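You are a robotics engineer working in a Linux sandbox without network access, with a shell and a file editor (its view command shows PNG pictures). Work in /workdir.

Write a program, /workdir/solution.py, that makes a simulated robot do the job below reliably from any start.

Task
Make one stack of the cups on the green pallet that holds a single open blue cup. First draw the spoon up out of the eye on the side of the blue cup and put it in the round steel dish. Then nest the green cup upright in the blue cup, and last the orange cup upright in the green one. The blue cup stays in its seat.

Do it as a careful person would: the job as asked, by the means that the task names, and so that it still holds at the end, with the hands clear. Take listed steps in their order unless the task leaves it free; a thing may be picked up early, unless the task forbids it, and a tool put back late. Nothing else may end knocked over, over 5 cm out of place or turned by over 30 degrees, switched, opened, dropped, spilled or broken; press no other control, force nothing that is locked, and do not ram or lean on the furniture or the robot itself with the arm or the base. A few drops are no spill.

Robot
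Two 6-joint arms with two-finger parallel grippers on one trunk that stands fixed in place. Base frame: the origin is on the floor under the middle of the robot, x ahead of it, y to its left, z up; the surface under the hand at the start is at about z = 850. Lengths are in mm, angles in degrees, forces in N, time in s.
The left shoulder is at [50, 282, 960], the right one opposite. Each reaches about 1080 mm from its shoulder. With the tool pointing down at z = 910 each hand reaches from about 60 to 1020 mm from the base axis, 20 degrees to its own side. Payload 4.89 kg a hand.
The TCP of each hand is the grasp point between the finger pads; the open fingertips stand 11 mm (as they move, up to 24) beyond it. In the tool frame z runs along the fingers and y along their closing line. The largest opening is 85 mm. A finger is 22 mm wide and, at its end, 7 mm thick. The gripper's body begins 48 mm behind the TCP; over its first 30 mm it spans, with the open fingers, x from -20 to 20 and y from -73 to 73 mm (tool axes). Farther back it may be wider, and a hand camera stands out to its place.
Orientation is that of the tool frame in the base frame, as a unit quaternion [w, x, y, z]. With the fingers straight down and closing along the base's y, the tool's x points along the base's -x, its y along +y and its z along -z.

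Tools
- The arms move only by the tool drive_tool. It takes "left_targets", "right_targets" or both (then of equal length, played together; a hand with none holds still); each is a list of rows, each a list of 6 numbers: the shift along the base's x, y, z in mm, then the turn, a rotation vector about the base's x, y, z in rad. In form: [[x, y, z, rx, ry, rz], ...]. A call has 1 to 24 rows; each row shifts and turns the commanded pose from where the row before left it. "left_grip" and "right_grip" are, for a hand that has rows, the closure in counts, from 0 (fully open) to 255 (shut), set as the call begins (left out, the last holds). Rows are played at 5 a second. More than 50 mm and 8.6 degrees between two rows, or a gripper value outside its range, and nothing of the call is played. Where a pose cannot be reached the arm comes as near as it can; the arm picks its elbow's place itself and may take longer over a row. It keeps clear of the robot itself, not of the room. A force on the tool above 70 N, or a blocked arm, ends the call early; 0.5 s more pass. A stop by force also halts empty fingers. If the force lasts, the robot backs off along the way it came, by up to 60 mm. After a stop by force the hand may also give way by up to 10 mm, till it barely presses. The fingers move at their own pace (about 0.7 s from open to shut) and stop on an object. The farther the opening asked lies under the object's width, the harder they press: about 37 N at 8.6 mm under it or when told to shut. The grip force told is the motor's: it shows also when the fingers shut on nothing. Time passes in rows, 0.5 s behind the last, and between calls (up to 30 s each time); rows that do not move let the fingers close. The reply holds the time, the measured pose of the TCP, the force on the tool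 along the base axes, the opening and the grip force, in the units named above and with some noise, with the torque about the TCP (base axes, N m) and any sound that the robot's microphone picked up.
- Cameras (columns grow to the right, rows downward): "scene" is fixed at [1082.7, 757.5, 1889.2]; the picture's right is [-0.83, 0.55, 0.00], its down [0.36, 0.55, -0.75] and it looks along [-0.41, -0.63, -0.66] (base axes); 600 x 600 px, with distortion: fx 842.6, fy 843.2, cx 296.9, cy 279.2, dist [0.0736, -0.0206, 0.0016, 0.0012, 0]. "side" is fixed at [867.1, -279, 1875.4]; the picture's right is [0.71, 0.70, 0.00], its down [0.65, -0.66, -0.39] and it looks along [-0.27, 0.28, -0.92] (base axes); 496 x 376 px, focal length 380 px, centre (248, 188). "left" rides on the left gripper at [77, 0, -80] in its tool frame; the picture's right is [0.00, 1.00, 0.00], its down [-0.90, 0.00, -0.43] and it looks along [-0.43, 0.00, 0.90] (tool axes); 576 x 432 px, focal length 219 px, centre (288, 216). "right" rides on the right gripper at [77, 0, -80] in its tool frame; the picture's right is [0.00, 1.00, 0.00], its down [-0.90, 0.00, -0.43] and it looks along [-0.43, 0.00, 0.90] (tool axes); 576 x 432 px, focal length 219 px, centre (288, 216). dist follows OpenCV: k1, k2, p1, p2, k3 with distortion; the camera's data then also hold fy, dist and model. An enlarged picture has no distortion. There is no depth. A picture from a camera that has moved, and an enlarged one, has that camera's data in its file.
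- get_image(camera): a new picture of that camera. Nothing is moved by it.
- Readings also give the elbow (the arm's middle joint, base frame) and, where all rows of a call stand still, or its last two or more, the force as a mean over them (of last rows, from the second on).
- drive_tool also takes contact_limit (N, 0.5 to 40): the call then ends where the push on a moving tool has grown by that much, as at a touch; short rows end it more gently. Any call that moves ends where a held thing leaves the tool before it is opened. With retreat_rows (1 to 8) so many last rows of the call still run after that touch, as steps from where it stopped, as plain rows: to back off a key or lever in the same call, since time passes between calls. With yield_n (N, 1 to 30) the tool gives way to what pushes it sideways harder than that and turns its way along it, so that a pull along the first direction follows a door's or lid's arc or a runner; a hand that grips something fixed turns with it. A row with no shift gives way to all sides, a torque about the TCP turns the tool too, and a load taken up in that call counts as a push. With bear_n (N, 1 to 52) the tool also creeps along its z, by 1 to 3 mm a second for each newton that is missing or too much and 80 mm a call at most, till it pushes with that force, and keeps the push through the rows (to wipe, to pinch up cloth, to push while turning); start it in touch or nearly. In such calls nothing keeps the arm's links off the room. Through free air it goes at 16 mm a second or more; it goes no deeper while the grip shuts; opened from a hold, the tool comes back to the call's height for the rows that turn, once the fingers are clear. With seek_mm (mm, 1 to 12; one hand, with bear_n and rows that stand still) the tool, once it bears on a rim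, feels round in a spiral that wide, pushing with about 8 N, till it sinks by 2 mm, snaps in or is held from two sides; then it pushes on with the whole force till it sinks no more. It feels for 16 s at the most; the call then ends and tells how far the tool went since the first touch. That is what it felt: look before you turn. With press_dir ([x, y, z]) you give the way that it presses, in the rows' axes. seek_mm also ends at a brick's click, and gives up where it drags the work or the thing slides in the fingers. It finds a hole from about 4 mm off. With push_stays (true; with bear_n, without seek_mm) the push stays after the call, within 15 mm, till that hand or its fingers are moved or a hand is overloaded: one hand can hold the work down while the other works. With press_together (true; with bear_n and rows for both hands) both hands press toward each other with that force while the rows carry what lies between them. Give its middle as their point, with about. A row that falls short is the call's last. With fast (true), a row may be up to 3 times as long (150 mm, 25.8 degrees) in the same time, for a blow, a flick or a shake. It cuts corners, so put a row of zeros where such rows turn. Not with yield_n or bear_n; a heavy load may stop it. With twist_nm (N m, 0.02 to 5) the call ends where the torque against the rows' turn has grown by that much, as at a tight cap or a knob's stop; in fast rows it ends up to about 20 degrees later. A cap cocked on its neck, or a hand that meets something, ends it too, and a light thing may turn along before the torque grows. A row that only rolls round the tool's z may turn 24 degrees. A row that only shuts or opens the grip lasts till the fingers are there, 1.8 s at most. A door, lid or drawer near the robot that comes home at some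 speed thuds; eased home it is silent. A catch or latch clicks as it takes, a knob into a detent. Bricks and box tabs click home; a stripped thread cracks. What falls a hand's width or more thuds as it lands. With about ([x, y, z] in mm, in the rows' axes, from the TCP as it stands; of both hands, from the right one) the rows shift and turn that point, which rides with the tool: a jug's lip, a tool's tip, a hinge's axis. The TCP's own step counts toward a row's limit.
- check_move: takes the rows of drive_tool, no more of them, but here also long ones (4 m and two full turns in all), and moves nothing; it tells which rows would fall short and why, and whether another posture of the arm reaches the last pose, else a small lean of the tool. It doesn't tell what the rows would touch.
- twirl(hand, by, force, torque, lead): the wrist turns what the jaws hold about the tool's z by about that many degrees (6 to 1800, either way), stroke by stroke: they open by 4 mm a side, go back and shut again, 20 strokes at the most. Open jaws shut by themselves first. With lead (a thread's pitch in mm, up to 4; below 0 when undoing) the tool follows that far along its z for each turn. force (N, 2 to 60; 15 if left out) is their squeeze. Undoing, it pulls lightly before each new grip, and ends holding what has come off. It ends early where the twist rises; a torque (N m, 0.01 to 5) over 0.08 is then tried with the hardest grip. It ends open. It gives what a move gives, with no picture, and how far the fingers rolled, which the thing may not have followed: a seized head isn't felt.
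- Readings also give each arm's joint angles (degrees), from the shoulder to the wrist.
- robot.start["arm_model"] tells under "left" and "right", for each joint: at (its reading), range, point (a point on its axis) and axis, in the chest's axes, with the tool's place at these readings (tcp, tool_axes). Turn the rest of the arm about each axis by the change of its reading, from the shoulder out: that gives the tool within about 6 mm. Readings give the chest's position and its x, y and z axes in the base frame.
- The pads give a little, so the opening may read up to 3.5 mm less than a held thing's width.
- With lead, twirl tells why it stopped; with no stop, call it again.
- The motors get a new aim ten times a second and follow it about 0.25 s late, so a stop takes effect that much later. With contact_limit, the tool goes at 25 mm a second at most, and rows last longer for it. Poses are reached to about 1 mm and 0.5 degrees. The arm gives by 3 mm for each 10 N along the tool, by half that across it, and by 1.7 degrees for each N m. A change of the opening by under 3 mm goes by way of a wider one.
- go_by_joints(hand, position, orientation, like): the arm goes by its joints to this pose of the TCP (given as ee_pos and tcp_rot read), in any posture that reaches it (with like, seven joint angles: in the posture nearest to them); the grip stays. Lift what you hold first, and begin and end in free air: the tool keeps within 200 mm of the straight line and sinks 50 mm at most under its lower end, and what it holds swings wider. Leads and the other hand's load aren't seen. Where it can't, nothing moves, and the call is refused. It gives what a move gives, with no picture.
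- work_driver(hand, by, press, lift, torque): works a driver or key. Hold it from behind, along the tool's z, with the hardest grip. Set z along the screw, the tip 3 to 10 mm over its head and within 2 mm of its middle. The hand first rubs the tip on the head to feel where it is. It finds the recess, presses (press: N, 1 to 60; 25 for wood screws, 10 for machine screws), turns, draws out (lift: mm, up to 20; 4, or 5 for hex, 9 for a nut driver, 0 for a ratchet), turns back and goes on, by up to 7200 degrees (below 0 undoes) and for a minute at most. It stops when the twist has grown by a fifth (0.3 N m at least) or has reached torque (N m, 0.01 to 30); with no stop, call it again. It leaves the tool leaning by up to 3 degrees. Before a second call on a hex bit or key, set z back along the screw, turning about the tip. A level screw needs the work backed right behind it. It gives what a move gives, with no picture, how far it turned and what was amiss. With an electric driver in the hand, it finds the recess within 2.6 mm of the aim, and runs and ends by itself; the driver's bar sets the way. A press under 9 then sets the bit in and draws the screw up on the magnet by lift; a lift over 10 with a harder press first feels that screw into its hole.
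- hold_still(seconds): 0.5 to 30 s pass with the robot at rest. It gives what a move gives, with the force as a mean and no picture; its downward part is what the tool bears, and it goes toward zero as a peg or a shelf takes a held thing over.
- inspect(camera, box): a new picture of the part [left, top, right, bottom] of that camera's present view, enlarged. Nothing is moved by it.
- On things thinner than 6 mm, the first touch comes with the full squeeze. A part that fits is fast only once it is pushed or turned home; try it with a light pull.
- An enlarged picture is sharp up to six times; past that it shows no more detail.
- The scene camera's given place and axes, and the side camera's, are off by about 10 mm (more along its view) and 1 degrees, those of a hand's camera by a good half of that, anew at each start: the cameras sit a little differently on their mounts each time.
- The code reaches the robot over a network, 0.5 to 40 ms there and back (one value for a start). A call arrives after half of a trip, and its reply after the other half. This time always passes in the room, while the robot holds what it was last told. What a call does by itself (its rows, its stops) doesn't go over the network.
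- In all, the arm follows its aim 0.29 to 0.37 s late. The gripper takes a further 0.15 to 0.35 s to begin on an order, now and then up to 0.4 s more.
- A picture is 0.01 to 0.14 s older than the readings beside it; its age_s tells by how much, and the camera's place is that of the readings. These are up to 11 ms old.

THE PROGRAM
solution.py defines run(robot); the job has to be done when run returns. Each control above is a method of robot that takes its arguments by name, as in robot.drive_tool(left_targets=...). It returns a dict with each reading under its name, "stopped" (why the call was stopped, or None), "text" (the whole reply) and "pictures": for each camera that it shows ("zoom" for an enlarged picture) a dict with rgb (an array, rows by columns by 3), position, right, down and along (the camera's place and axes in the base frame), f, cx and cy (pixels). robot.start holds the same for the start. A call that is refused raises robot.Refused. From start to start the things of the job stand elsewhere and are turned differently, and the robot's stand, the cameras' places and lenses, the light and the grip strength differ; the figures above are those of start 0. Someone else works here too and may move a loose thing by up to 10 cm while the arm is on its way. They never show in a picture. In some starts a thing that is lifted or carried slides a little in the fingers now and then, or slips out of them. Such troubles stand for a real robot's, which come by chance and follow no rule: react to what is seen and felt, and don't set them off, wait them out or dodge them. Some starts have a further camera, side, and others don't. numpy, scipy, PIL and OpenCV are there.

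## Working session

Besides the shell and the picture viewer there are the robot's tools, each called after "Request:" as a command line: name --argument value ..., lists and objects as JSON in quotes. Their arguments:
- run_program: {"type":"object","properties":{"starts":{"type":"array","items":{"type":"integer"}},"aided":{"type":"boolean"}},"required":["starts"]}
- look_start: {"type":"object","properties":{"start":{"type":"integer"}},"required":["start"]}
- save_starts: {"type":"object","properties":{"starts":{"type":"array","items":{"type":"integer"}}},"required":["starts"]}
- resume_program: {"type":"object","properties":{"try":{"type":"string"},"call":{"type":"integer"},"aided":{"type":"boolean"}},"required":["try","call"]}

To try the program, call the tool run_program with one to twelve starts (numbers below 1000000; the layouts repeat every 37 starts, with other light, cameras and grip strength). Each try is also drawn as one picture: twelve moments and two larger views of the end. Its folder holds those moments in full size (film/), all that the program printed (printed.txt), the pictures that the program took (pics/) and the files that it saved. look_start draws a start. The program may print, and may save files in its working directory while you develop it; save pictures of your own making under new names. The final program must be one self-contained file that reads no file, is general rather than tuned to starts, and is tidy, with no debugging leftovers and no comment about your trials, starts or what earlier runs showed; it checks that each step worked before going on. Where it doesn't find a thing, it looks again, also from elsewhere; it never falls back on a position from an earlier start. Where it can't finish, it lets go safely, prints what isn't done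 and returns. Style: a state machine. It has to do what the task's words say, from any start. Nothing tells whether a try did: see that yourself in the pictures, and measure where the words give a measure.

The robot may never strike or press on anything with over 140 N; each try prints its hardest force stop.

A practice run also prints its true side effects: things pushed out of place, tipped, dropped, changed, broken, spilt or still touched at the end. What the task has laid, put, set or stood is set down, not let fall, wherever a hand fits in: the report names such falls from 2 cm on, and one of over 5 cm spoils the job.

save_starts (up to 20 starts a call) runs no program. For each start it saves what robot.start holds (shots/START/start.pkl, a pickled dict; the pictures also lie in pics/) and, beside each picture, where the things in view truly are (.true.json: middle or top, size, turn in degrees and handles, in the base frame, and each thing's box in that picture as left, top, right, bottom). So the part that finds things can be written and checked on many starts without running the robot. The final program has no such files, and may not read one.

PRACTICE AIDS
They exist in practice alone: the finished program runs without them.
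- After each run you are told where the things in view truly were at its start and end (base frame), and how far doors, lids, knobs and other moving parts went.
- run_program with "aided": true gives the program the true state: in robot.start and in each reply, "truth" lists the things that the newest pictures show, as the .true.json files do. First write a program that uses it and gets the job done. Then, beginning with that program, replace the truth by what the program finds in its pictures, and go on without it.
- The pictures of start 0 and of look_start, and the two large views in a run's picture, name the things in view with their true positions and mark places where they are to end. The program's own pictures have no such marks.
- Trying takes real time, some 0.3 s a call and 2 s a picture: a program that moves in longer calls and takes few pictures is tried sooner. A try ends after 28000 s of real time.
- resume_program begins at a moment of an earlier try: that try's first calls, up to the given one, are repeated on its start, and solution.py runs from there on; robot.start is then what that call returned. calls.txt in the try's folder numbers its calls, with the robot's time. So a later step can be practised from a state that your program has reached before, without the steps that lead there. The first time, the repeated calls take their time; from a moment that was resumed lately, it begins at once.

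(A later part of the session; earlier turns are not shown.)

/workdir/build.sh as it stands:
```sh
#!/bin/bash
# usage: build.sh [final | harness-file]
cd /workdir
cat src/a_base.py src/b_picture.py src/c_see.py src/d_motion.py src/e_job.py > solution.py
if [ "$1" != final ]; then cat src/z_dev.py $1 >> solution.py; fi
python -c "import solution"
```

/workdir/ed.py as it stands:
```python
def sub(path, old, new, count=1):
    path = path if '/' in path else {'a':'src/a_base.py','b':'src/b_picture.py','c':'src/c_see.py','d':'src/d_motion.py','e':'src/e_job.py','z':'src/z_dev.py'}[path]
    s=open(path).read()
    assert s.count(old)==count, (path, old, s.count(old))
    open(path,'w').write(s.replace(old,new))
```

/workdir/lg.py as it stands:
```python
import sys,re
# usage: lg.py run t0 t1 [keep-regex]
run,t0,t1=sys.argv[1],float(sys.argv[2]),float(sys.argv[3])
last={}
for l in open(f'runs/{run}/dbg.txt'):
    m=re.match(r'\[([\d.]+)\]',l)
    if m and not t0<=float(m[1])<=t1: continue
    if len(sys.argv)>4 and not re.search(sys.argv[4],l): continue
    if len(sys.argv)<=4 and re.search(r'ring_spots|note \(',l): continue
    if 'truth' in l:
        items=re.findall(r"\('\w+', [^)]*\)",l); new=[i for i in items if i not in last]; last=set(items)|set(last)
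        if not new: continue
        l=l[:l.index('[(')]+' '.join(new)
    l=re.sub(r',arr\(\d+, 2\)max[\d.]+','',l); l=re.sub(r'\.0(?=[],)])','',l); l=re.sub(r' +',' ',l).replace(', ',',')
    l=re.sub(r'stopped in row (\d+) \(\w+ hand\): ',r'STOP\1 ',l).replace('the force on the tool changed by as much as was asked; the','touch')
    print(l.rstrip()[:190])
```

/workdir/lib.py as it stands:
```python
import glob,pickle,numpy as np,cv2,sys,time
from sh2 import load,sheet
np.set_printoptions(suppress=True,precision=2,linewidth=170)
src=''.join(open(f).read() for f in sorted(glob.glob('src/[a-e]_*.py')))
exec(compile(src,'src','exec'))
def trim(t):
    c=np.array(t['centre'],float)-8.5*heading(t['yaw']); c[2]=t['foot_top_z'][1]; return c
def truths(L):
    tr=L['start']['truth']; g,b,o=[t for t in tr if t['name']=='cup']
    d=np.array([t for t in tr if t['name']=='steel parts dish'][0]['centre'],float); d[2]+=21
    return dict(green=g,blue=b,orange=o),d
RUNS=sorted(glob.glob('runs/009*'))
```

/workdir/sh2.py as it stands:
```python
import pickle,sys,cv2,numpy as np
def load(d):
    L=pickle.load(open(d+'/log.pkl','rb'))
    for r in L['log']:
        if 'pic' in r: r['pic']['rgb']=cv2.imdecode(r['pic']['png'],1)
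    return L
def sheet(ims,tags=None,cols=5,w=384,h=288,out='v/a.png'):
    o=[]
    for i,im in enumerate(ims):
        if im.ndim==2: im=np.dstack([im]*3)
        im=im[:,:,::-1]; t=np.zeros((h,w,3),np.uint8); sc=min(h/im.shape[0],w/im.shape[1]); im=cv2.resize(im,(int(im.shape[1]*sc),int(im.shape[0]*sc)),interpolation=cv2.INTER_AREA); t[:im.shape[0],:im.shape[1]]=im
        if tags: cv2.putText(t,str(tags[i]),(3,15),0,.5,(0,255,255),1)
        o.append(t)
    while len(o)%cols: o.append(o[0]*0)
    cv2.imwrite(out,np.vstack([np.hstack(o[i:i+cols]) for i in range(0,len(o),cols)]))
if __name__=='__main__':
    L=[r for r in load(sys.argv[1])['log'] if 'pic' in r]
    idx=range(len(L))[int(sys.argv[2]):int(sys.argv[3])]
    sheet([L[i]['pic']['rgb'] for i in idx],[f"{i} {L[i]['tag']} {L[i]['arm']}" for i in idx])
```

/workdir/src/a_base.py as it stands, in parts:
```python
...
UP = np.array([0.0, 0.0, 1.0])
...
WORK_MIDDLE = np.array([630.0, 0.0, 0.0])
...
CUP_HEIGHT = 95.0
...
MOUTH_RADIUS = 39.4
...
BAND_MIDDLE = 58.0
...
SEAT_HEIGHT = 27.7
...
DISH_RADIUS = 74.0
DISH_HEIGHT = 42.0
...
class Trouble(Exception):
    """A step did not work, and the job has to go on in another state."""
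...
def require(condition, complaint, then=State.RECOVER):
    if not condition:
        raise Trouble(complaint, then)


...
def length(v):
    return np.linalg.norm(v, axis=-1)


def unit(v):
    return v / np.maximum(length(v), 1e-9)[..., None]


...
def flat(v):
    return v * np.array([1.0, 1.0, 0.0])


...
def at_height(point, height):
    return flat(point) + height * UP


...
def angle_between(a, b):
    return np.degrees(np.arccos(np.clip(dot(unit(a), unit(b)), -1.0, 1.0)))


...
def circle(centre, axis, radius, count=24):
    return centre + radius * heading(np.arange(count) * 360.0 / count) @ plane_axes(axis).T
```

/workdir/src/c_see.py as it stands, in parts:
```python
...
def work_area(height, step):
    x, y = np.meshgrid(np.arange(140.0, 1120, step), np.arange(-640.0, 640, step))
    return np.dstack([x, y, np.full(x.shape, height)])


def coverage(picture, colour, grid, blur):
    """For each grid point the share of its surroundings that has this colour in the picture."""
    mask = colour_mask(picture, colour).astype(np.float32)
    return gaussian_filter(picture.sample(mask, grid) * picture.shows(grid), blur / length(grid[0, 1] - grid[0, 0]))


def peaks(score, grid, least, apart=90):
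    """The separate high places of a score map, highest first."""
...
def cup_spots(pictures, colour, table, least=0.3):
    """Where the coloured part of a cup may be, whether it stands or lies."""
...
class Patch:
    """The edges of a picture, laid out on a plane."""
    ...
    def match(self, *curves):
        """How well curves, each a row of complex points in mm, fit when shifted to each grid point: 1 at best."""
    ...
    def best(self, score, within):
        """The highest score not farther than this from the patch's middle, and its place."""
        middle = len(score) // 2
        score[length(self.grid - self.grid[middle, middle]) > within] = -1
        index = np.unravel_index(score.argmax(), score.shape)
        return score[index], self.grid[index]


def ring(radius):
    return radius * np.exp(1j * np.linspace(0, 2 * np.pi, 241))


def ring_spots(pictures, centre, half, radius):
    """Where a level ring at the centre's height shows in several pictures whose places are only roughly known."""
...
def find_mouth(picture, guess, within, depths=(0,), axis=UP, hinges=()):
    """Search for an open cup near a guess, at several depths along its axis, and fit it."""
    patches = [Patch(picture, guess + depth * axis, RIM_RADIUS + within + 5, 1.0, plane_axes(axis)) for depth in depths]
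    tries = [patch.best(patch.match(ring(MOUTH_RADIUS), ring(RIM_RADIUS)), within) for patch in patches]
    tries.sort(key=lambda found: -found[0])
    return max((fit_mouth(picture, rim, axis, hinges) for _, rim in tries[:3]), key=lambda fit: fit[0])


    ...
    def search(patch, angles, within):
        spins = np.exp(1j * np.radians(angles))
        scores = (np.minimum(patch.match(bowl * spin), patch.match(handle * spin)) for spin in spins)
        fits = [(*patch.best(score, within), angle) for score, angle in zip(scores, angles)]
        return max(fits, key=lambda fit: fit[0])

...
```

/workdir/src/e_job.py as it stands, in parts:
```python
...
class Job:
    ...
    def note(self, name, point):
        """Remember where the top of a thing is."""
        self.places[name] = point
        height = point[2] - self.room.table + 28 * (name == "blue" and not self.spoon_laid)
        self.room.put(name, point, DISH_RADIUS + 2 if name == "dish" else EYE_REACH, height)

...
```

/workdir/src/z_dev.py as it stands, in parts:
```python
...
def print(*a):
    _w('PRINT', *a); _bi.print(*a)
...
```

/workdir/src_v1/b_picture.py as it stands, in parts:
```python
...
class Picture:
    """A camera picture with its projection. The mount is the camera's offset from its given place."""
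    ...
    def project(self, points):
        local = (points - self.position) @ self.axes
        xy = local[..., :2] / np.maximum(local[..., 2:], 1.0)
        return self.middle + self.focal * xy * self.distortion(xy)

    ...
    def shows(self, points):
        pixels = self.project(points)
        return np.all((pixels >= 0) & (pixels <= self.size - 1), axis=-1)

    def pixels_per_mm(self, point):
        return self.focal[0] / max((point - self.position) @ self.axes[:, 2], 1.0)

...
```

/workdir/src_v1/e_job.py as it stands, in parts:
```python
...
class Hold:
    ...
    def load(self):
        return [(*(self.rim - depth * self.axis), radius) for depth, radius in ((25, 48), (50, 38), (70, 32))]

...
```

View /workdir/v/a.png

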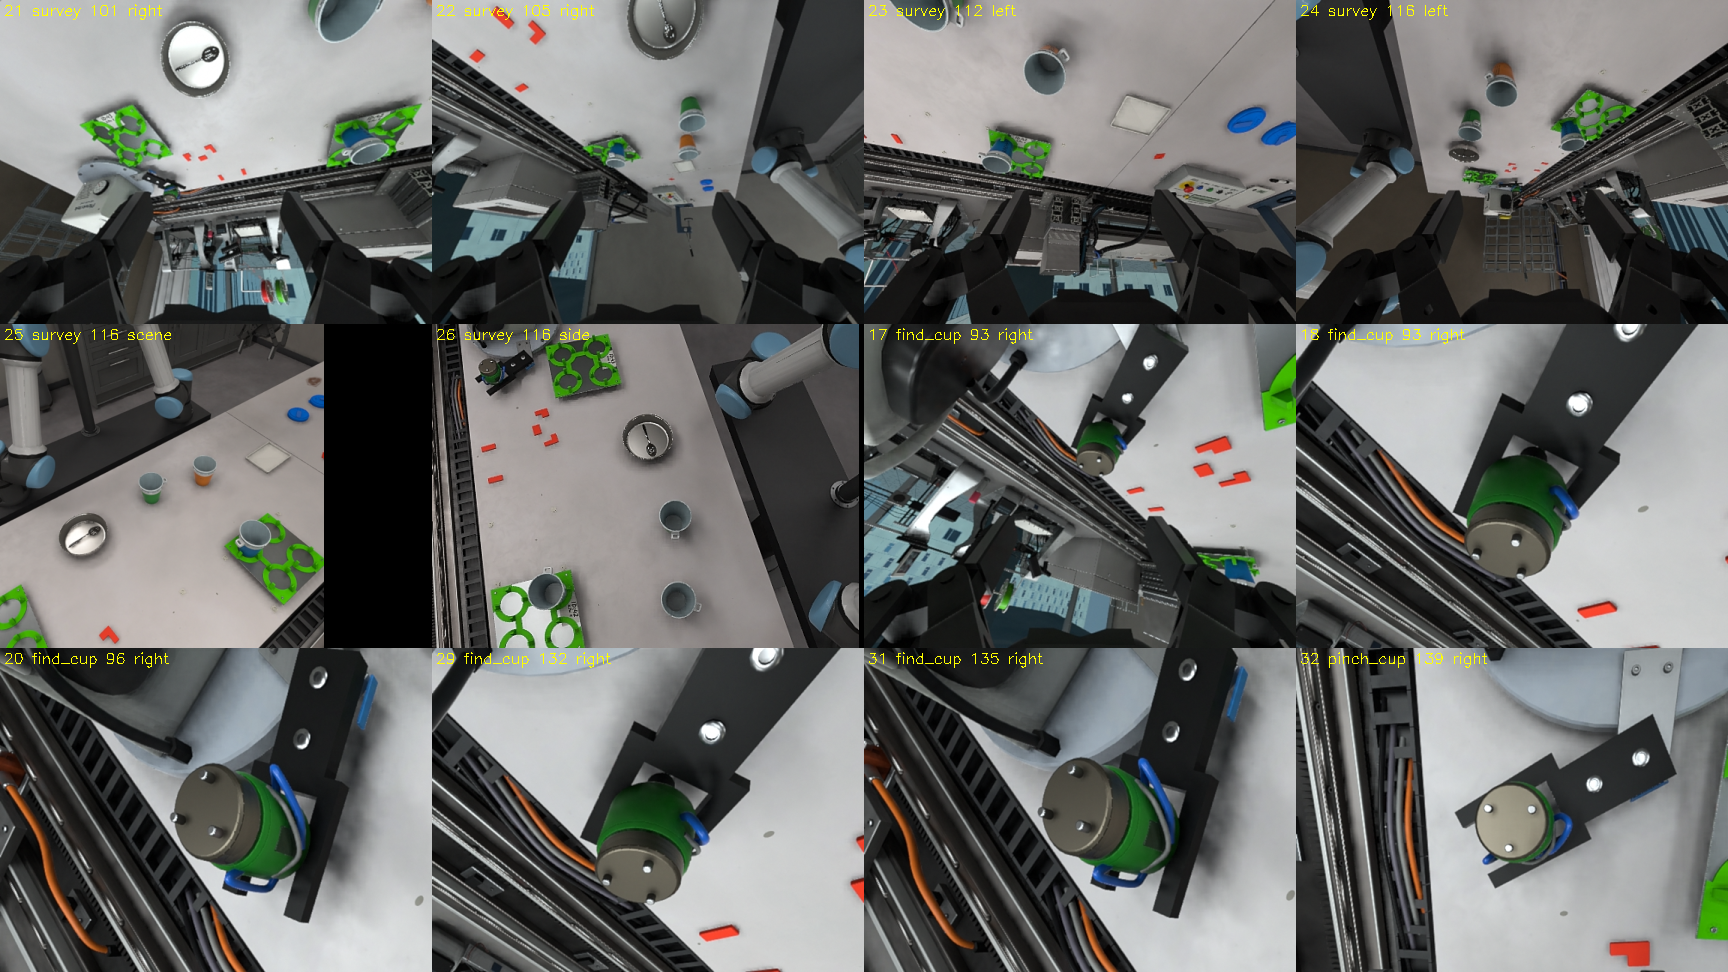

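```bash
cd /workdir; cat > t8.py <<'E'
from lib import *
import os
from multiprocessing import Pool
def first_survey(run):
    L=load(run); pics=[]
    for r in L['log']:
        if not r['tag'].startswith('survey'): break
        pics.append((r['arm'],Picture(r['pic'],r.get('mount',np.zeros(6)))))
    return L,pics
def one(run):
    try: L,pics=first_survey(run)
    except Exception as e: return None
    if not pics or 'truth' not in L['start'] or not L['start']['truth']: return None
    try: T,d=truths(L)
    except Exception: return None
    return run,[(a,p.rgb,dict(position=p.given_position,along=p.given_axes[:,2],right=p.given_axes[:,0],f=p.focal[0],fy=p.focal[1],cx=p.middle[0]+.5,cy=p.middle[1]+.5,dist=p.radial)) for a,p in pics],{k:trim(v) for k,v in T.items()},d
if __name__=='__main__':
    runs=sorted(r for r in glob.glob('runs/0[12]*') if os.path.exists(r+'/log.pkl'))
    seen={}
    for r in runs: seen[r.split('start')[1]]=r
    out=[x for x in Pool(4).map(one,list(seen.values())) if x]
    print(len(out),[o[0][5:] for o in out]); pickle.dump(out,open('surveys.pkl','wb'))
E
nproc; python t8.py
grep -h fit_cup runs/01[5-9]*/dbg.txt runs/02*/dbg.txt | python -c "
import sys,re,numpy as np
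rows=[]
for l in sys.stdin:
    m=re.search(r'-> \(([\d.]+),\[(.*?)\],\[(.*?)\]',l)
    o=float(m[1]); r=np.array(eval(m[2])); a=np.array(eval(m[3])); a/=np.linalg.norm(a); t=np.degrees(np.arccos(a[2])); s=np.sqrt(1-a[2]**2)
    low=min(r[2]-41.3*s,r[2]-95*a[2]-27.4*s)-850
    rows.append((o,t,low,r[0],r[1]))
rows=np.array(rows); st=rows[:,1]<16
print('standing',st.sum(),np.percentile(rows[st,0],[0,2,5,25,50]),np.percentile(rows[st,2],[0,2,50,95,98,100]))
np.set_printoptions(suppress=True,precision=2); print(rows[~st])
"
```

```text
2
43 ['011_start1', '011_start2', '017_start0', '011_start3', '011_start4', '011_start5', '025_start10', '025_start11', '019_start12', '019_start13', '025_start14', '014_start15', '019_start16', '014_start17', '019_start6', '019_start8', '018_start43', '018_start44', '018_start45', '018_start46', '018_start47', '018_start48', '018_start49', '018_start50', '018_start51', '018_start52', '018_start53', '018_start54', '025_start18', '025_start19', '025_start40', '026_start127', '026_start128', '026_start129', '026_start130', '026_start74', '026_start75', '026_start76', '026_start77', '026_start78', '026_start79', '026_start92', '026_start93']
standing 97 [0.67   0.6892 0.7    0.76   0.83  ] [-2.21856677 -1.87458746 -0.56923666  1.71145488 37.85811346 41.34169337]
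[[   0.59   75.49  -95.14  528.3   222.4 ]
 [   0.93   79.01   -2.31  628.3   250.9 ]
 [   0.93   79.07   -3.12  623.7   255.5 ]
 [   0.93   79.07   -2.82  622.4   254.8 ]
 [   0.93   79.07   -2.22  621.4   255.  ]
 [   0.93   79.07   -2.82  621.4   254.5 ]
 [   0.93   78.99   -2.64  621.5   253.7 ]
 [   0.93   79.07   -2.52  620.8   254.3 ]
 [   0.92   79.1    -1.77  609.7   -61.8 ]
 [   0.92   79.04   -1.66  591.7   -63.8 ]
 [   0.92   79.04   -2.16  592.5   -64.  ]
 [   0.92   79.03   -2.28  592.4   -64.2 ]
 [   0.92   79.04   -2.66  592.7   -63.2 ]
 [   0.92   79.     -2.32  586.8   -61.2 ]
 [   0.92   79.     -2.52  587.7   -61.  ]
 [   0.92   79.01   -3.2   526.5   -94.8 ]
 [   0.92   78.45   -3.67  525.    -94.9 ]
 [   0.92   78.45   -3.87  524.2   -95.7 ]
 [   0.92   79.04   -2.96  525.3   -97.3 ]
 [   0.92   78.47   -3.44  523.6   -98.4 ]
 [   0.92   78.47   -3.94  524.4   -98.8 ]
 [   0.92   79.03   -3.28  523.7   -98.8 ]
 [   0.94   79.63   -3.75  713.9  -136.1 ]
 [   0.94   79.63   -4.15  701.7  -128.2 ]
 [   0.94   79.63   -4.16  699.2  -127.2 ]
 [   0.95   79.63   -4.55  688.1  -119.4 ]
 [   0.95   79.59   -4.21  679.5  -119.8 ]
 [   0.95   79.59   -4.41  678.6  -119.5 ]
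 [   0.95   79.59   -4.31  677.6  -120.2 ]
 [   0.93   78.49   -2.8   605.5   240.3 ]
 [   0.94   81.36    0.74  852.7  -308.3 ]
 [   0.94   79.59   -2.21  601.1    -1.6 ]
 [   0.92   77.83   -1.3   618.9   -61.5 ]
 [   0.95   79.61   -3.69  676.5  -144.9 ]
 [   0.93   79.09   -4.48  691.9   -83.2 ]
 [   0.92   79.04   -3.07  620.7  -230.8 ]
 [   0.94   79.59   -2.81  599.2  -225.5 ]
 [   0.59   17.18  -14.75  512.9  -300.6 ]
 [   0.59  156.59   -2.51  906.6  -585.1 ]
 [   0.54   77.25   17.31  811.7  -569.6 ]
 [   0.53  155.2     1.28  892.6  -643.7 ]
 [   0.51  153.8     5.27  890.9  -641.4 ]
 [   0.53  154.73    2.97  892.3  -642.3 ]
 [   0.52  154.26    4.97  892.2  -641.2 ]
 [   0.55   76.12   17.11  810.8  -569.6 ]
 [   0.55   74.9    16.9   809.7  -569.9 ]]
```

```bash
cd /workdir; cat > t9.py <<'E'
from lib import *
S=pickle.load(open('surveys.pkl','rb'))
def pics_of(P): return [(a,Picture(dict(rgb=rgb,**d))) for a,rgb,d in P]
for run,P,T,d in S:
    P=pics_of(P); pictures=[p for a,p in P]; close=[p for a,p in P if a in('left','right')]
    line=run[5:]
    for name in ('blue','green','orange'):
        grid = work_area(850 + (70 if name == "blue" else 38), 5)
        votes = sum(np.minimum(coverage(picture, name, grid, 20), 0.5) for picture in pictures)
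        if name == "blue": votes *= sum(coverage(picture, "lime", grid, 50) for picture in pictures) > 0.2
        votes=gaussian_filter(votes,2)
        line+=' |'
        for s in peaks(votes,grid,0.3):
            v=votes[np.unravel_index(length(grid-s).argmin(),votes.shape)]
            s=at_height(s,T[name][2]); rims=[r for r in ring_spots(close,s,100,MOUTH_RADIUS+1) if length(r-s)<55]
            e=length(s-T[name])
            line+=f" {v:.2f}{'R' if rims else ''}"+('*' if e<55 else f'({e:.0f})')
    print(line)
E
python t9.py
```

```text
011_start1 | 1.95R* | 1.04R* | 1.19R* 0.51(922)
011_start2 | 1.78R* | 1.02R* | 0.91R*
017_start0 | 1.97R* | 1.88R* 0.65(294) | 0.98R* 0.43(1050) 0.32(87)
011_start3 | 1.38R* 0.31(78) | 0.92R* 0.48R* | 0.59R*
011_start4 | 1.78R* | 1.00R* 0.35(68) 0.34(767) | 1.07R*
011_start5 | 1.87R* | 0.60R* 0.46(638) | 1.06R* 0.33(780)
025_start10 | 1.58R* | 0.99R* 0.44R(489) 0.30R(58) | 1.34R*
025_start11 | 1.83R* | 1.66R* | 1.46R*
019_start12 | 1.67R* | 1.07R* | 0.71R*
019_start13 | 1.34R* | 0.72R* | 0.69R*
025_start14 | 1.39R* | 1.59R* 0.36(105) | 1.25R* 0.45(808)
014_start15 | 1.39R* | 0.76R* | 0.71R* 0.36(1000)
019_start16 | 1.42R* | 0.72R* | 0.82R*
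014_start17 | 2.03R* | 1.78R* 0.41(757) 0.32R(233) | 1.17R* 0.31(994)
019_start6 | 1.79R* | 0.93R* | 1.00R* 0.34(1006)
019_start8 | 1.17R* | 1.47R* | 0.59R*
018_start43 | 1.34R* 0.35(105) | 0.71R* 0.44R* | 0.92R* 0.31(934)
018_start44 | 1.76R* | 1.38R* | 1.05R*
018_start45 | 1.87R* | 1.53R* | 1.14R*
018_start46 | 1.60R* | 0.89R* | 0.89R*
018_start47 | 1.89R* | 1.14R* | 0.92R*
018_start48 | 1.68R* | 1.45R* | 1.07R*
018_start49 | 1.71R* | 1.21R* 0.34(441) | 0.74R* 0.36(980)
018_start50 | 1.84R* | 0.89R* | 0.84R*
018_start51 | 1.84R* | 1.84R* | 1.72R*
018_start52 | 1.62R* | 1.20R* | 1.14R* 0.33(1011)
018_start53 | 1.74R* | 1.36R* | 1.36R*
018_start54 | 1.54R* | 1.27R* 0.54(768) 0.35R(178) | 0.95R*
025_start18 | 1.86R* | 0.90R* | 1.16R* 0.38(854)
025_start19 | 1.94R* | 1.10R* 0.35(492) | 0.84R* 0.40(898)
025_start40 | 1.09R* | 0.68R* 0.30(70) | 0.91R*
026_start127 | 1.91R* | 1.23R* | 1.17R*
026_start128 | 1.92R* | 1.74R* | 1.23R* 0.37(1009)
026_start129 | 1.54R* | 0.86R* | 0.90R* 0.39(857)
026_start130 | 1.90R* | 1.09R* 0.52(489) | 1.13R*
026_start74 | 1.75R* | 1.74R* | 0.52R* 0.35(1023)
026_start75 | 1.81R* | 0.97R* 0.32(547) | 1.21R* 0.39(908)
026_start76 | 1.78R* | 1.03R* | 1.00R* 0.42(880) 0.30(67)
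026_start77 | 1.49R* | 0.95R* | 0.82R* 0.32(101)
026_start78 | 1.43R* | 1.07(753) 0.79R* 0.47(63) | 0.96R* 0.33(857)
026_start79 | 1.57R* | 0.79R* 0.72(606) | 1.05R*
026_start92 | 1.48R* | 0.91R* | 0.98R* 0.38(839)
026_start93 | 1.89R* | 0.86R* | 0.96R*
```

```bash
cd /workdir; cat > t10.py <<'E'
from lib import *
import re,os
from multiprocessing import Pool
def one(run):
    out=[];L=None
    for l in open(run+'/dbg.txt'):
        m=re.search(r'fit_cup \(\(pic(\d+),pic(\d+)\),(\w+)\) -> \(([\d.]+),\[(.*?)\],\[(.*?)\]',l)
        if not m: continue
        r=np.array(eval(m[5])); a=unit(np.array(eval(m[6]),float))
        if angle_between(a,UP)>30: continue
        L=L or load(run)['log']
        sh=[find_mouth(Picture(L[int(i)]['pic'],L[int(i)]['mount']),r,15,(-6,0,6),a if angle_between(a,UP)>16 else UP)[0] for i in (m[1],m[2])]
        out.append((run[5:],m[3],float(m[4]),round(r[2]-945,1),round(float(angle_between(a,UP))),np.round(sh,2).tolist()))
    return out
if __name__=='__main__':
    runs=[r for r in sorted(glob.glob('runs/018*')+glob.glob('runs/019*')+glob.glob('runs/025*')+glob.glob('runs/026*')) if os.path.exists(r+'/log.pkl')]
    R=sum(Pool(2).map(one,runs),[]); R.sort(key=lambda r:max(r[-1]))
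    print(len(R))
    for r in R[:14]: print(r)
    print(np.percentile([min(r[-1]) for r in R],[5,10,25,50]))
E
time python t10.py
```

```text
98
('026_start78', 'green', 0.7, np.float64(44.5), 9, [0.23, 0.24])
('026_start78', 'green', 0.7, np.float64(40.9), 7, [0.21, 0.3])
('026_start78', 'green', 0.72, np.float64(40.3), 6, [0.18, 0.33])
('026_start129', 'green', 0.59, np.float64(-10.9), 17, [0.22, 0.39])
('018_start53', 'orange', 0.87, np.float64(-0.6), 1, [0.97, 0.91])
('025_start10', 'green', 0.81, np.float64(-0.9), 1, [0.97, 0.97])
('018_start54', 'orange', 0.88, np.float64(-0.2), 2, [0.96, 0.98])
('026_start129', 'orange', 0.7, np.float64(0.7), 2, [0.97, 0.98])
('026_start77', 'orange', 0.85, np.float64(0.4), 1, [0.96, 0.98])
('018_start44', 'orange', 0.86, np.float64(-0.7), 1, [0.97, 0.99])
('018_start47', 'orange', 0.84, np.float64(-0.1), 1, [0.79, 0.99])
('018_start52', 'green', 0.83, np.float64(1.1), 2, [0.97, 0.99])
('018_start53', 'green', 0.7, np.float64(-0.3), 2, [0.99, 0.99])
('019_start10', 'green', 0.82, np.float64(-1.0), 1, [0.99, 0.99])
[0.81 0.94 0.98 1.  ]
real	0m24.685s
user	0m45.041s
sys	0m2.333s
```

```bash
cd /workdir; cat > /tmp/e1.py <<'E'
import sys; sys.path.insert(0,'/workdir')
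from ed import sub
sub('c','''def bare_cells(pictures, table):''','''def cup_tops(pictures, close, colour, table):
    """Where the top of a cup of this colour may be. Places at which the close pictures show a rim come first."""
    rims, others = [], []
    for spot in cup_spots(pictures, colour, table):
        spot = at_height(spot, table + CUP_HEIGHT + SEAT_HEIGHT * (colour == "blue"))
        near = [rim for rim in ring_spots(close, spot, 100, MOUTH_RADIUS + 1) if length(rim - spot) < 55]
        (rims if near else others).append(near[0] if near else spot)
    return rims + others


def bare_cells(pictures, table):''')
sub('e','''        for name in ("blue",) * (self.seat is None)''','''        close = close or pictures
        for name in ("blue",) * (self.seat is None)''')
sub('e','''                height = table + CUP_HEIGHT + SEAT_HEIGHT * (name == "blue")
                spots = [at_height(spot, height) for spot in cup_spots(pictures, name, table)]
            spots.sort(key=lambda spot: sum(name == wrong and length(spot - at) < 60 for wrong, at in self.refuted))
            if spots:
                rims = [] if name == "dish" else ring_spots(close, spots[0], 100, MOUTH_RADIUS + 1)
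                self.note(name, next((rim for rim in rims if length(rim - spots[0]) < 55), spots[0]))
''','''                spots = cup_tops(pictures, close, name, table)
            doubts = [sum(name == thing and length(flat(spot - at)) < 80 for thing, at in self.doubted)
                      for spot in spots]
            if spots:
                self.note(name, spots[np.argmin(doubts)])
''')
sub('e','bare_cells(close or pictures, table)','bare_cells(close, table)')
sub('e','self.refuted = []','self.doubted = []')
sub('e','''    def rest(self, arm):''','''    def confirm(self, name, condition, complaint):
        """Require that a thing is seen as it should be. If it is not, later surveys prefer other places for it."""
        if not condition:
            self.doubted.append((name, self.places[name]))
            raise Trouble(complaint)

    def rest(self, arm):''')
sub('e','''        if not sightings and self.seat is None:
            self.refuted.append(("blue", self.places.pop("blue")))
        require(len(sightings) >= 4, "the rim of the stack is not seen from enough sides")
''','''        self.confirm("blue", len(sightings) >= 4, "the rim of the stack is not seen from enough sides")
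''')
sub('e','''        if centre is None:
            self.refuted.append(("dish", self.places["dish"]))
        require(centre is not None, "the dish is not where it was")
''','''        self.confirm("dish", centre is not None, "the dish is not where it was")
''')
sub('e','''        if not pictures:
            self.refuted.append((colour, place))
        require(len(pictures) == 2, f"the {colour} cup is not seen from two sides")
''','''        self.confirm(colour, len(pictures) == 2, f"the {colour} cup is not seen from two sides")
''')
sub('e','''        standing = tilt < (16 if abs(rim[2] - table - CUP_HEIGHT) < 6 else 8)
        above_table = (rim - BAND_MIDDLE * axis)[2] > table + 20
        require(above_table and overlap > (0.4 if standing else 0.55), f"the {colour} cup's outline is not clear")
        self.cup = rim, UP if standing else axis
''','''        if tilt < (16 if abs(rim[2] - table - CUP_HEIGHT) < 6 else 8):
            axis = UP
        if tilt < 30:
            clear = overlap > 0.4 and any(find_mouth(view, rim, 15, (-6, 0, 6), axis)[0] > 0.6 for view in pictures)
        else:
            clear = overlap > 0.65 and (rim - BAND_MIDDLE * axis)[2] > table + 20
        self.confirm(colour, clear, f"what is seen does not have the shape of the {colour} cup")
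        self.cup = rim, axis
''')
E
python /tmp/e1.py; grep -n "refuted" src/*; ./build.sh; awk 'length>120 {print FILENAME": "FNR}' src/[a-e]_*.py
for r in 128 76; do python lg.py 026_start$r 0 500 'PRINT|STOP|THUD' | cut -c1-170; done
```

```text
[74.7] PRINT lay_spoon: the load has slipped out of the fingers
[235] PRINT Done: the spoon is in the dish and the cups are stacked.
[107.7] PRINT pinch_cup: the green cup is not as it was seen
[200] PRINT Done: the spoon is in the dish and the cups are stacked.
```

```bash
cd /workdir; cat > t11.py <<'E'
from lib import *
S=pickle.load(open('surveys.pkl','rb'))
def pics_of(P): return [(a,Picture(dict(rgb=rgb,**d))) for a,rgb,d in P]
worst={}
for run,P,T,d in S:
    P=pics_of(P); pictures=[p for a,p in P]; close=[p for a,p in P if a in('left','right')]
    sp=ring_spots(pictures, at_height(WORK_MIDDLE, 850 + DISH_HEIGHT), 640, DISH_RADIUS - 1)
    e=[round(float(length(s-d))) for s in sp]
    if len(e)!=1 or e[0]>20: print(run,'dish',e,[s[:2].round().tolist() for s in sp[1:]])
    for name in T:
        t=cup_tops(pictures,close,name,850.); worst.setdefault(name,[]).append(float(length(t[0]-T[name])))
print({k:np.round(np.percentile(v,[50,100]),1) for k,v in worst.items()})
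E
python t11.py
```

```text
runs/011_start1 dish [8, 313, 376] [[853.0, -24.0], [995.0, 8.0]]
runs/011_start2 dish [6, 520, 527] [[894.0, -16.0], [87.0, -341.0]]
runs/017_start0 dish [8, 457, 506] [[853.0, 154.0], [954.0, 150.0]]
runs/011_start3 dish [2, 90, 472] [[460.0, -182.0], [695.0, 130.0]]
runs/011_start4 dish [4, 559, 630] [[792.0, 154.0], [902.0, 154.0]]
runs/011_start5 dish [7, 434, 927] [[841.0, 73.0], [139.0, 393.0]]
runs/025_start10 dish [4, 230, 149] [[829.0, 187.0], [857.0, 97.0]]
runs/025_start11 dish [8, 472, 393] [[963.0, 28.0], [837.0, 28.0]]
runs/019_start12 dish [5, 607, 380] [[119.0, -320.0], [910.0, 12.0]]
runs/019_start13 dish [9, 352, 579] [[87.0, -328.0], [841.0, 97.0]]
runs/025_start14 dish [14, 597, 506] [[898.0, 28.0], [776.0, 28.0]]
runs/014_start15 dish [3, 609, 865] [[740.0, 166.0], [1088.0, 146.0]]
runs/019_start16 dish [6, 409, 409] [[107.0, -328.0], [731.0, 45.0]]
runs/014_start17 dish [4, 582, 688] [[792.0, 203.0], [922.0, 235.0]]
runs/019_start6 dish [4, 695, 489] [[131.0, 357.0], [752.0, 138.0]]
runs/019_start8 dish [7, 423, 560] [[111.0, -349.0], [675.0, 93.0]]
runs/018_start43 dish [5, 691, 499] [[172.0, 373.0], [752.0, 150.0]]
runs/018_start44 dish [6, 488, 551] [[837.0, 28.0], [958.0, 4.0]]
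runs/018_start45 dish [4, 562, 521] [[683.0, 93.0], [772.0, 12.0]]
runs/018_start46 dish [3, 790, 387] [[111.0, 373.0], [776.0, 130.0]]
runs/018_start47 dish [9, 227, 285] [[857.0, 178.0], [963.0, 195.0]]
runs/018_start48 dish [8, 386, 552] [[837.0, 20.0], [74.0, -328.0]]
runs/018_start49 dish [8, 648, 365] [[78.0, -353.0], [902.0, 0.0]]
runs/018_start50 dish [3, 676, 585] [[954.0, 118.0], [845.0, 101.0]]
runs/018_start51 dish [5, 638, 512] [[934.0, 49.0], [804.0, 8.0]]
runs/018_start52 dish [6, 263, 550] [[91.0, -357.0], [752.0, 73.0]]
runs/018_start53 dish [3, 481, 462] [[764.0, 110.0], [853.0, 12.0]]
runs/018_start54 dish [2, 811, 570] [[1129.0, 182.0], [784.0, 195.0]]
runs/025_start18 dish [2, 387, 426] [[796.0, 24.0], [942.0, -16.0]]
runs/025_start19 dish [4, 390, 539] [[87.0, -353.0], [845.0, 12.0]]
runs/025_start40 dish [12, 699, 477] [[184.0, 377.0], [699.0, 134.0]]
runs/026_start127 dish [6, 464, 528] [[752.0, 97.0], [841.0, 114.0]]
runs/026_start128 dish [11, 575, 365] [[792.0, 195.0], [111.0, -385.0]]
runs/026_start129 dish [7, 554, 401] [[111.0, -349.0], [792.0, 41.0]]
runs/026_start130 dish [0, 641, 483] [[995.0, -4.0], [845.0, -69.0]]
runs/026_start74 dish [4, 512, 434] [[954.0, 158.0], [849.0, 130.0]]
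runs/026_start75 dish [8, 767, 317] [[78.0, -324.0], [837.0, -20.0]]
runs/026_start76 dish [5, 492, 817] [[886.0, -45.0], [1169.0, 142.0]]
runs/026_start77 dish [4, 449, 361] [[691.0, 105.0], [91.0, -337.0]]
runs/026_start78 dish [7, 627, 546] [[894.0, 158.0], [788.0, 142.0]]
runs/026_start79 dish [9, 923, 465] [[107.0, 361.0], [950.0, 57.0]]
runs/026_start92 dish [4, 446, 387] [[910.0, 32.0], [784.0, 28.0]]
runs/026_start93 dish [4, 621, 514] [[979.0, -16.0], [821.0, 0.0]]
{'green': array([ 5.5, 17.8]), 'blue': array([ 6.8, 17.2]), 'orange': array([ 4.8, 14.9])}
```

Request:
run_program --starts '[78,80,81,82,83,84,85,86,87,88,89,90]' --aided true

```text
start 78: the program ran to its end; ended at 201 s after 137 calls; force stops 0; side effects: none; picture: runs/027_start78/film.png
truly, at the start (base frame, mm): coffee spoon middle [794.0, 31.0, 942.0], turned -24.0 degrees; steel parts dish middle [460.0, -295.0, 871.0], turned -53.0 degrees; cup middle [455.0, -20.0, 898.0], turned 75.0 degrees; cup middle [802.0, 70.0, 925.0], turned -100.0 degrees; cup middle [495.0, 180.0, 898.0], turned 146.0 degrees
truly, at the end (base frame, mm): coffee spoon middle [459.0, -296.0, 867.0], turned 88.0 degrees; steel parts dish middle [460.0, -295.0, 871.0], turned -53.0 degrees; cup middle [807.0, 88.0, 950.0], turned 70.0 degrees; cup middle [802.0, 72.0, 925.0], turned -101.0 degrees; cup middle [804.0, 89.0, 974.0], turned 92.0 degrees; cup pallet middle [600.0, -605.0, 875.0], turned -90.0 degrees
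Done: the spoon is in the dish and the cups are stacked.

start 80: the program ran to its end; ended at 167 s after 121 calls; force stops 0; side effects: none; picture: runs/027_start80/film.png
truly, at the start (base frame, mm): coffee spoon middle [746.0, 43.0, 942.0], turned -24.0 degrees; steel parts dish middle [460.0, -255.0, 871.0], turned 30.0 degrees; cup middle [461.0, -36.0, 898.0], turned 111.0 degrees; cup middle [754.0, 82.0, 925.0], turned -100.0 degrees; cup middle [414.0, 182.0, 898.0], turned -172.0 degrees
truly, at the end (base frame, mm): coffee spoon middle [459.0, -253.0, 867.0], turned 91.0 degrees; steel parts dish middle [460.0, -255.0, 871.0], turned 30.0 degrees; cup middle [752.0, 99.0, 950.0], turned 110.0 degrees; cup middle [753.0, 83.0, 925.0], turned -99.0 degrees; cup middle [747.0, 95.0, 973.0], turned 154.0 degrees; lid stopper middle [528.0, 735.0, 872.0], turned to 0.0 degrees (shut 0.0, open 80.0)
truly, parts that move: lid stopper turns from 0 (shut) to 80 (open) degrees: 0 at the start, 0 to 0 on the way, 0 at the end
Done: the spoon is in the dish and the cups are stacked.

start 81: the program ran to its end; ended at 177 s after 125 calls; force stops 0; side effects: none; picture: runs/027_start81/film.png
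truly, at the start (base frame, mm): coffee spoon middle [844.0, -100.0, 942.0], turned -24.0 degrees; steel parts dish middle [550.0, -366.0, 871.0], turned -37.0 degrees; cup middle [617.0, -149.0, 898.0], turned 75.0 degrees; cup middle [852.0, -61.0, 925.0], turned -100.0 degrees; cup middle [396.0, -8.0, 898.0], turned 16.0 degrees
truly, at the end (base frame, mm): coffee spoon middle [550.0, -365.0, 867.0], turned 93.0 degrees; steel parts dish middle [550.0, -366.0, 871.0], turned -37.0 degrees; cup middle [856.0, -45.0, 950.0], turned 68.0 degrees; cup middle [850.0, -61.0, 925.0], turned -105.0 degrees; cup middle [861.0, -51.0, 975.0], turned 7.0 degrees
Done: the spoon is in the dish and the cups are stacked.

start 82: the program ran to its end; ended at 192 s after 138 calls; force stops 0; side effects: none; picture: runs/027_start82/film.png
truly, at the start (base frame, mm): coffee spoon middle [673.0, -6.0, 943.0], turned -97.0 degrees; steel parts dish middle [523.0, -446.0, 871.0], turned 94.0 degrees; cup middle [625.0, -187.0, 898.0], turned 126.0 degrees; cup middle [680.0, 32.0, 925.0], turned -100.0 degrees; cup middle [389.0, 173.0, 898.0], turned 36.0 degrees
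truly, at the end (base frame, mm): coffee spoon middle [524.0, -445.0, 867.0], turned 75.0 degrees; steel parts dish middle [523.0, -446.0, 871.0], turned 94.0 degrees; cup middle [677.0, 48.0, 949.0], turned 123.0 degrees; cup middle [680.0, 33.0, 925.0], turned -100.0 degrees; cup middle [689.0, 41.0, 974.0], turned 3.0 degrees
truly, parts that move: lid stopper turns from 0 (shut) to 80 (open) degrees: 0 at the start, 0 to 0 on the way, 0 at the end
Done: the spoon is in the dish and the cups are stacked.

start 83: the program ran to its end; ended at 193 s after 136 calls; force stops 0; side effects: none; picture: runs/027_start83/film.png
truly, at the start (base frame, mm): coffee spoon middle [773.0, 43.0, 942.0], turned -24.0 degrees; steel parts dish middle [625.0, -227.0, 871.0], turned 176.0 degrees; cup middle [450.0, 26.0, 898.0], turned -38.0 degrees; cup middle [781.0, 82.0, 925.0], turned -100.0 degrees; cup middle [451.0, 197.0, 898.0], turned 55.0 degrees; L-shaped puzzle piece middle [728.0, -364.0, 853.0], turned -172.0 degrees
truly, at the end (base frame, mm): coffee spoon middle [620.0, -225.0, 867.0], turned 91.0 degrees; steel parts dish middle [625.0, -227.0, 871.0], turned 176.0 degrees; cup middle [790.0, 84.0, 950.0], turned -44.0 degrees; cup middle [782.0, 82.0, 925.0], turned -104.0 degrees; cup middle [789.0, 96.0, 974.0], turned 51.0 degrees; lid stopper middle [528.0, 735.0, 872.0], turned to 0.0 degrees (shut 0.0, open 80.0)
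truly, parts that move: lid stopper turns from 0 (shut) to 80 (open) degrees: 0 at the start, 0 to 0 on the way, 0 at the end
Done: the spoon is in the dish and the cups are stacked.

start 84: the program ran to its end; ended at 218 s after 144 calls; force stops 0; side effects: none; picture: runs/027_start84/film.png
truly, at the start (base frame, mm): coffee spoon middle [844.0, 75.0, 942.0], turned -24.0 degrees; steel parts dish middle [804.0, -42.0, 873.0], turned 7.0 degrees; cup middle [375.0, 105.0, 898.0], turned 81.0 degrees; cup middle [852.0, 114.0, 925.0], turned -100.0 degrees; cup middle [543.0, 190.0, 898.0], turned 47.0 degrees; puzzle tray middle [620.0, 370.0, 856.0], turned -88.0 degrees
truly, at the end (base frame, mm): coffee spoon middle [800.0, -42.0, 869.0], turned 135.0 degrees; steel parts dish middle [804.0, -42.0, 873.0], turned 7.0 degrees; cup middle [854.0, 132.0, 949.0], turned 81.0 degrees; cup middle [851.0, 116.0, 925.0], turned -99.0 degrees; cup middle [858.0, 129.0, 973.0], turned 44.0 degrees; lid stopper middle [529.0, 685.0, 872.0], turned to 0.0 degrees (shut 0.0, open 80.0); cup lid middle [519.0, 703.0, 860.0], turned 110.0 degrees
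truly, parts that move: lid stopper turns from 0 (shut) to 80 (open) degrees: 0 at the start, 0 to 0 on the way, 0 at the end; rail carriage slides from 0 (shut) to 300 (open) mm: 0 at the start, 0 to 0 on the way, 0 at the end; air regulator knob turns from 0 (shut) to 180 (open) degrees: 180 at the start, 180 to 180 on the way, 180 at the end
Done: the spoon is in the dish and the cups are stacked.

start 85: the program ran to its end; ended at 164 s after 119 calls; force stops 0; side effects: none; picture: runs/027_start85/film.png
truly, at the start (base frame, mm): coffee spoon middle [842.0, -94.0, 943.0], turned -38.0 degrees; steel parts dish middle [626.0, -303.0, 871.0], turned -160.0 degrees; cup middle [701.0, -67.0, 898.0], turned 93.0 degrees; cup middle [849.0, -56.0, 926.0], turned -100.0 degrees; cup middle [638.0, 166.0, 898.0], turned 165.0 degrees
truly, at the end (base frame, mm): coffee spoon middle [627.0, -301.0, 867.0], turned 88.0 degrees; steel parts dish middle [626.0, -303.0, 871.0], turned -160.0 degrees; cup middle [850.0, -37.0, 951.0], turned 91.0 degrees; cup middle [849.0, -54.0, 926.0], turned -102.0 degrees; cup middle [843.0, -41.0, 977.0], turned 148.0 degrees; lid stopper middle [529.0, 685.0, 872.0], turned to 0.0 degrees (shut 0.0, open 80.0); cup lid middle [519.0, 703.0, 860.0], turned 110.0 degrees
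truly, parts that move: lid stopper turns from 0 (shut) to 80 (open) degrees: 0 at the start, 0 to 0 on the way, 0 at the end
Done: the spoon is in the dish and the cups are stacked.

start 86: the program ran to its end; ended at 332 s after 240 calls; force stops 0; side effects: none; picture: runs/027_start86/film.png
truly, at the start (base frame, mm): coffee spoon middle [794.0, -104.0, 942.0], turned -24.0 degrees; steel parts dish middle [726.0, -320.0, 871.0], turned -177.0 degrees; cup middle [539.0, -124.0, 898.0], turned 76.0 degrees; cup middle [802.0, -65.0, 925.0], turned -100.0 degrees; cup middle [416.0, 181.0, 898.0], turned 32.0 degrees
truly, at the end (base frame, mm): coffee spoon middle [727.0, -322.0, 867.0], turned 91.0 degrees; steel parts dish middle [726.0, -320.0, 871.0], turned -177.0 degrees; cup middle [809.0, -62.0, 950.0], turned -50.0 degrees; cup middle [802.0, -64.0, 925.0], turned -101.0 degrees; cup middle [812.0, -58.0, 975.0], turned -18.0 degrees
truly, parts that move: lid stopper turns from 0 (shut) to 80 (open) degrees: 0 at the start, 0 to 0 on the way, 0 at the end
nest_cup: the load has slipped out of the fingers
set_cup_down: the load has slipped out of the fingers
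pinch_cup: the green cup is not as it was seen
Done: the spoon is in the dish and the cups are stacked.

start 87: the program ran to its end; ended at 219 s after 153 calls; force stops 0; side effects: none; picture: runs/027_start87/film.png
truly, at the start (base frame, mm): coffee spoon middle [852.0, -7.0, 942.0], turned -24.0 degrees; steel parts dish middle [438.0, -319.0, 871.0], turned 41.0 degrees; cup middle [464.0, -82.0, 898.0], turned 48.0 degrees; cup middle [860.0, 32.0, 925.0], turned -100.0 degrees; cup middle [488.0, 275.0, 898.0], turned -169.0 degrees
truly, at the end (base frame, mm): coffee spoon middle [434.0, -321.0, 867.0], turned 91.0 degrees; steel parts dish middle [438.0, -319.0, 871.0], turned 41.0 degrees; cup middle [868.0, 46.0, 950.0], turned 43.0 degrees; cup middle [860.0, 32.0, 925.0], turned -100.0 degrees; cup middle [854.0, 36.0, 976.0], turned -151.0 degrees
truly, parts that move: lid stopper turns from 0 (shut) to 80 (open) degrees: 0 at the start, 0 to 0 on the way, 0 at the end
pinch_cup: the green cup is not as it was seen
Done: the spoon is in the dish and the cups are stacked.

start 88: the program ran to its end; ended at 168 s after 120 calls; force stops 0; side effects: none; picture: runs/027_start88/film.png
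truly, at the start (base frame, mm): coffee spoon middle [794.0, -82.0, 942.0], turned -24.0 degrees; steel parts dish middle [426.0, -337.0, 871.0], turned 38.0 degrees; cup middle [741.0, -208.0, 898.0], turned -41.0 degrees; cup middle [802.0, -43.0, 925.0], turned -100.0 degrees; cup middle [640.0, 95.0, 898.0], turned -73.0 degrees; puzzle tray middle [570.0, 370.0, 856.0], turned -88.0 degrees
truly, at the end (base frame, mm): coffee spoon middle [423.0, -335.0, 867.0], turned 90.0 degrees; steel parts dish middle [426.0, -337.0, 871.0], turned 38.0 degrees; cup middle [809.0, -38.0, 949.0], turned -36.0 degrees; cup middle [800.0, -42.0, 925.0], turned -101.0 degrees; cup middle [804.0, -42.0, 972.0], turned -78.0 degrees; cup lid middle [469.0, 703.0, 860.0], turned 110.0 degrees
truly, parts that move: lid stopper turns from 0 (shut) to 80 (open) degrees: 0 at the start, 0 to 0 on the way, 0 at the end
Done: the spoon is in the dish and the cups are stacked.

start 89: the program ran to its end; ended at 211 s after 154 calls; force stops 0; side effects: none; picture: runs/027_start89/film.png
truly, at the start (base frame, mm): coffee spoon middle [658.0, 43.0, 942.0], turned -24.0 degrees; steel parts dish middle [347.0, -299.0, 871.0], turned 57.0 degrees; cup middle [287.0, -52.0, 898.0], turned 57.0 degrees; cup middle [666.0, 82.0, 925.0], turned -100.0 degrees; cup middle [326.0, 151.0, 898.0], turned -17.0 degrees; cup pallet middle [724.0, 144.0, 875.0], turned -90.0 degrees; puzzle tray middle [570.0, 420.0, 856.0], turned -88.0 degrees
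truly, at the end (base frame, mm): coffee spoon middle [346.0, -300.0, 867.0], turned 91.0 degrees; steel parts dish middle [347.0, -299.0, 871.0], turned 57.0 degrees; cup middle [674.0, 94.0, 951.0], turned 24.0 degrees; cup middle [665.0, 83.0, 925.0], turned -100.0 degrees; cup middle [674.0, 89.0, 975.0], turned -16.0 degrees; lid stopper middle [478.0, 735.0, 872.0], turned to 0.0 degrees (shut 0.0, open 80.0); cup lid middle [469.0, 754.0, 860.0], turned 110.0 degrees
truly, parts that move: lid stopper turns from 0 (shut) to 80 (open) degrees: 0 at the start, 0 to 0 on the way, 0 at the end
pinch_cup: the orange cup is not as it was seen
Done: the spoon is in the dish and the cups are stacked.

start 90: the program ran to its end; ended at 298 s after 206 calls; force stops 0; side effects: none; picture: runs/027_start90/film.png
truly, at the start (base frame, mm): coffee spoon middle [741.0, -7.0, 942.0], turned -24.0 degrees; steel parts dish middle [515.0, -302.0, 871.0], turned -143.0 degrees; cup middle [472.0, -3.0, 898.0], turned 165.0 degrees; cup middle [749.0, 32.0, 925.0], turned -100.0 degrees; cup middle [338.0, 173.0, 898.0], turned 158.0 degrees; puzzle tray middle [620.0, 370.0, 856.0], turned -88.0 degrees; L-shaped puzzle piece middle [695.0, -414.0, 853.0], turned -172.0 degrees
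truly, at the end (base frame, mm): coffee spoon middle [512.0, -301.0, 867.0], turned 91.0 degrees; steel parts dish middle [515.0, -302.0, 871.0], turned -143.0 degrees; cup middle [754.0, 48.0, 949.0], turned 59.0 degrees; cup middle [749.0, 33.0, 925.0], turned -100.0 degrees; cup middle [744.0, 35.0, 972.0], turned -139.0 degrees; lid stopper middle [529.0, 685.0, 872.0], turned to 0.0 degrees (shut 0.0, open 80.0); cup lid middle [519.0, 703.0, 860.0], turned 110.0 degrees
truly, parts that move: lid stopper turns from 0 (shut) to 80 (open) degrees: 0 at the start, 0 to 0 on the way, 0 at the end
nest_cup: the load has slipped out of the fingers
Done: the spoon is in the dish and the cups are stacked.
```

```bash
cd /workdir; python lg.py 027_start86 100 215 'PRINT|STOP|THUD|STATE|truth|fit_cup|plan|overlap' | cut -c1-175 | head -40; cat > t12.py <<'E'
from lib import *
import os,re
from multiprocessing import Pool
def sc(p,guess,within):
    patch = Patch(p, guess, DISH_RADIUS + within + 5, 1.5, faint=0.03)
    return patch.best(patch.match(ring(DISH_RADIUS), ring(DISH_RADIUS - 3)), within)
def one(run):
    LL=load(run); L=LL['log']; T,d=truths(LL); b=trim(T['blue']); true=[];false=[]
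    for l in open(run+'/dbg.txt'):
        m=re.search(r'find_dish \(pic(\d+),\[(.*?)\]\)',l)
        if m:
            r=L[int(m[1])]; true.append((round(float(sc(Picture(r['pic'],r['mount']),np.array(eval(m[2])),115)[0]),2),run[5:],int(m[1]),r['tag']))
    for i,r in enumerate(L):
        if r['arm'] in('left','right'):
            p=Picture(r['pic'],r.get('mount',np.zeros(6))); g=at_height(b+(50,60,0),892)
            if p.shows(g) and p.pixels_per_mm(g)>0.4:
                s,c=sc(p,g,100)
                if length(c-d)>40: false.append((round(float(s),2),run[5:],i,r['tag']))
    return true,false
if __name__=='__main__':
    runs=[r for r in sorted(glob.glob('runs/018*')+glob.glob('runs/025*')+glob.glob('runs/02[67]*')) if os.path.exists(r+'/log.pkl')]
    R=Pool(2).map(one,runs); t=sorted(sum([r[0] for r in R],[])); f=sorted(sum([r[1] for r in R],[]),reverse=True)
    print(len(t),t[:6]); print(len(f),f[:6])
E
python t12.py
```

```text
[100] truth 23 ('cof',[727,-322,867],91,174) ('ste',[726,-320,871],-177,0) ('cup',[539,-124,898],76,0) ('cup',[803,-64,925],-101,0) ('cup',[416,181,898],32,0)
[106.8] STATE nest_cup
[110] PRINT nest_cup: the load has slipped out of the fingers
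[110] STATE recover
[113.9] STATE survey
[133.2] STATE check_stack
[143.1] truth 30 ('cup',[579,-70,880],96,82)
[143.1] STATE find_cup
[149] fit_cup ((pic32,pic34),green) -> (0.91,[532.6,-77.4,892.2],[-0.98,0,0.19])
[149] STATE raise_cup
[153.4] plan 3 of 40 open 85.0 None
[153.4] overlap 0.92
[161.7] STATE set_cup_down
[165.4] PRINT set_cup_down: the load has slipped out of the fingers
[165.4] STATE recover
[169.3] STATE survey
[186.6] STATE check_stack
[196.5] truth 42 ('cup',[547,-40,885],91,82)
[196.5] STATE find_cup
[202.4] fit_cup ((pic44,pic46),green) -> (0.91,[499.2,-50.4,891.4],[-0.98,-0.03,0.19])
[202.4] STATE raise_cup
[205.8] plan 1 of 40 open 85.0 None
[205.8] overlap 0.93
[213.8] STATE set_cup_down
132 [(0.4, '026_start76', 14, 'lay_spoon 74'), (0.4, '027_start82', 14, 'lay_spoon 67'), (0.4, '027_start84', 19, 'lay_spoon 107'), (0.41, '018_start47', 19, 'lay_spoon 105'), (0.41, '026_start127', 14, 'lay_spoon 68'), (0.41, '027_start81', 14, 'lay_spoon 72')]
885 [(0.9, '026_start127', 27, 'find_cup 136'), (0.89, '018_start49', 8, 'find_spoon 34'), (0.88, '027_start83', 27, 'find_cup 136'), (0.88, '018_start53', 27, 'find_cup 135'), (0.88, '018_start51', 8, 'find_spoon 32'), (0.87, '027_start87', 33, 'find_cup 157')]
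```

```bash
cd /workdir; grep -h "find_dish" runs/018*/dbg.txt runs/02[567]*/dbg.txt | grep -c None; python - <<'E'
from lib import *
ims=[];tags=[]
for run,i in (('026_start76',14),('027_start82',14),('027_start84',19),('018_start47',19),('026_start127',14),('027_start81',14)):
    LL=load('runs/'+run); r=LL['log'][i]; p=Picture(r['pic'],r['mount']); T,d=truths(LL); im=p.rgb.copy()
    for q in p.project(circle(d,UP,74,60)): cv2.circle(im,tuple(int(v) for v in q),1,(255,0,0),-1)
    ims.append(im); tags.append(run)
sheet(ims,tags,cols=3,w=480,h=360)
E
```

```text
1
```

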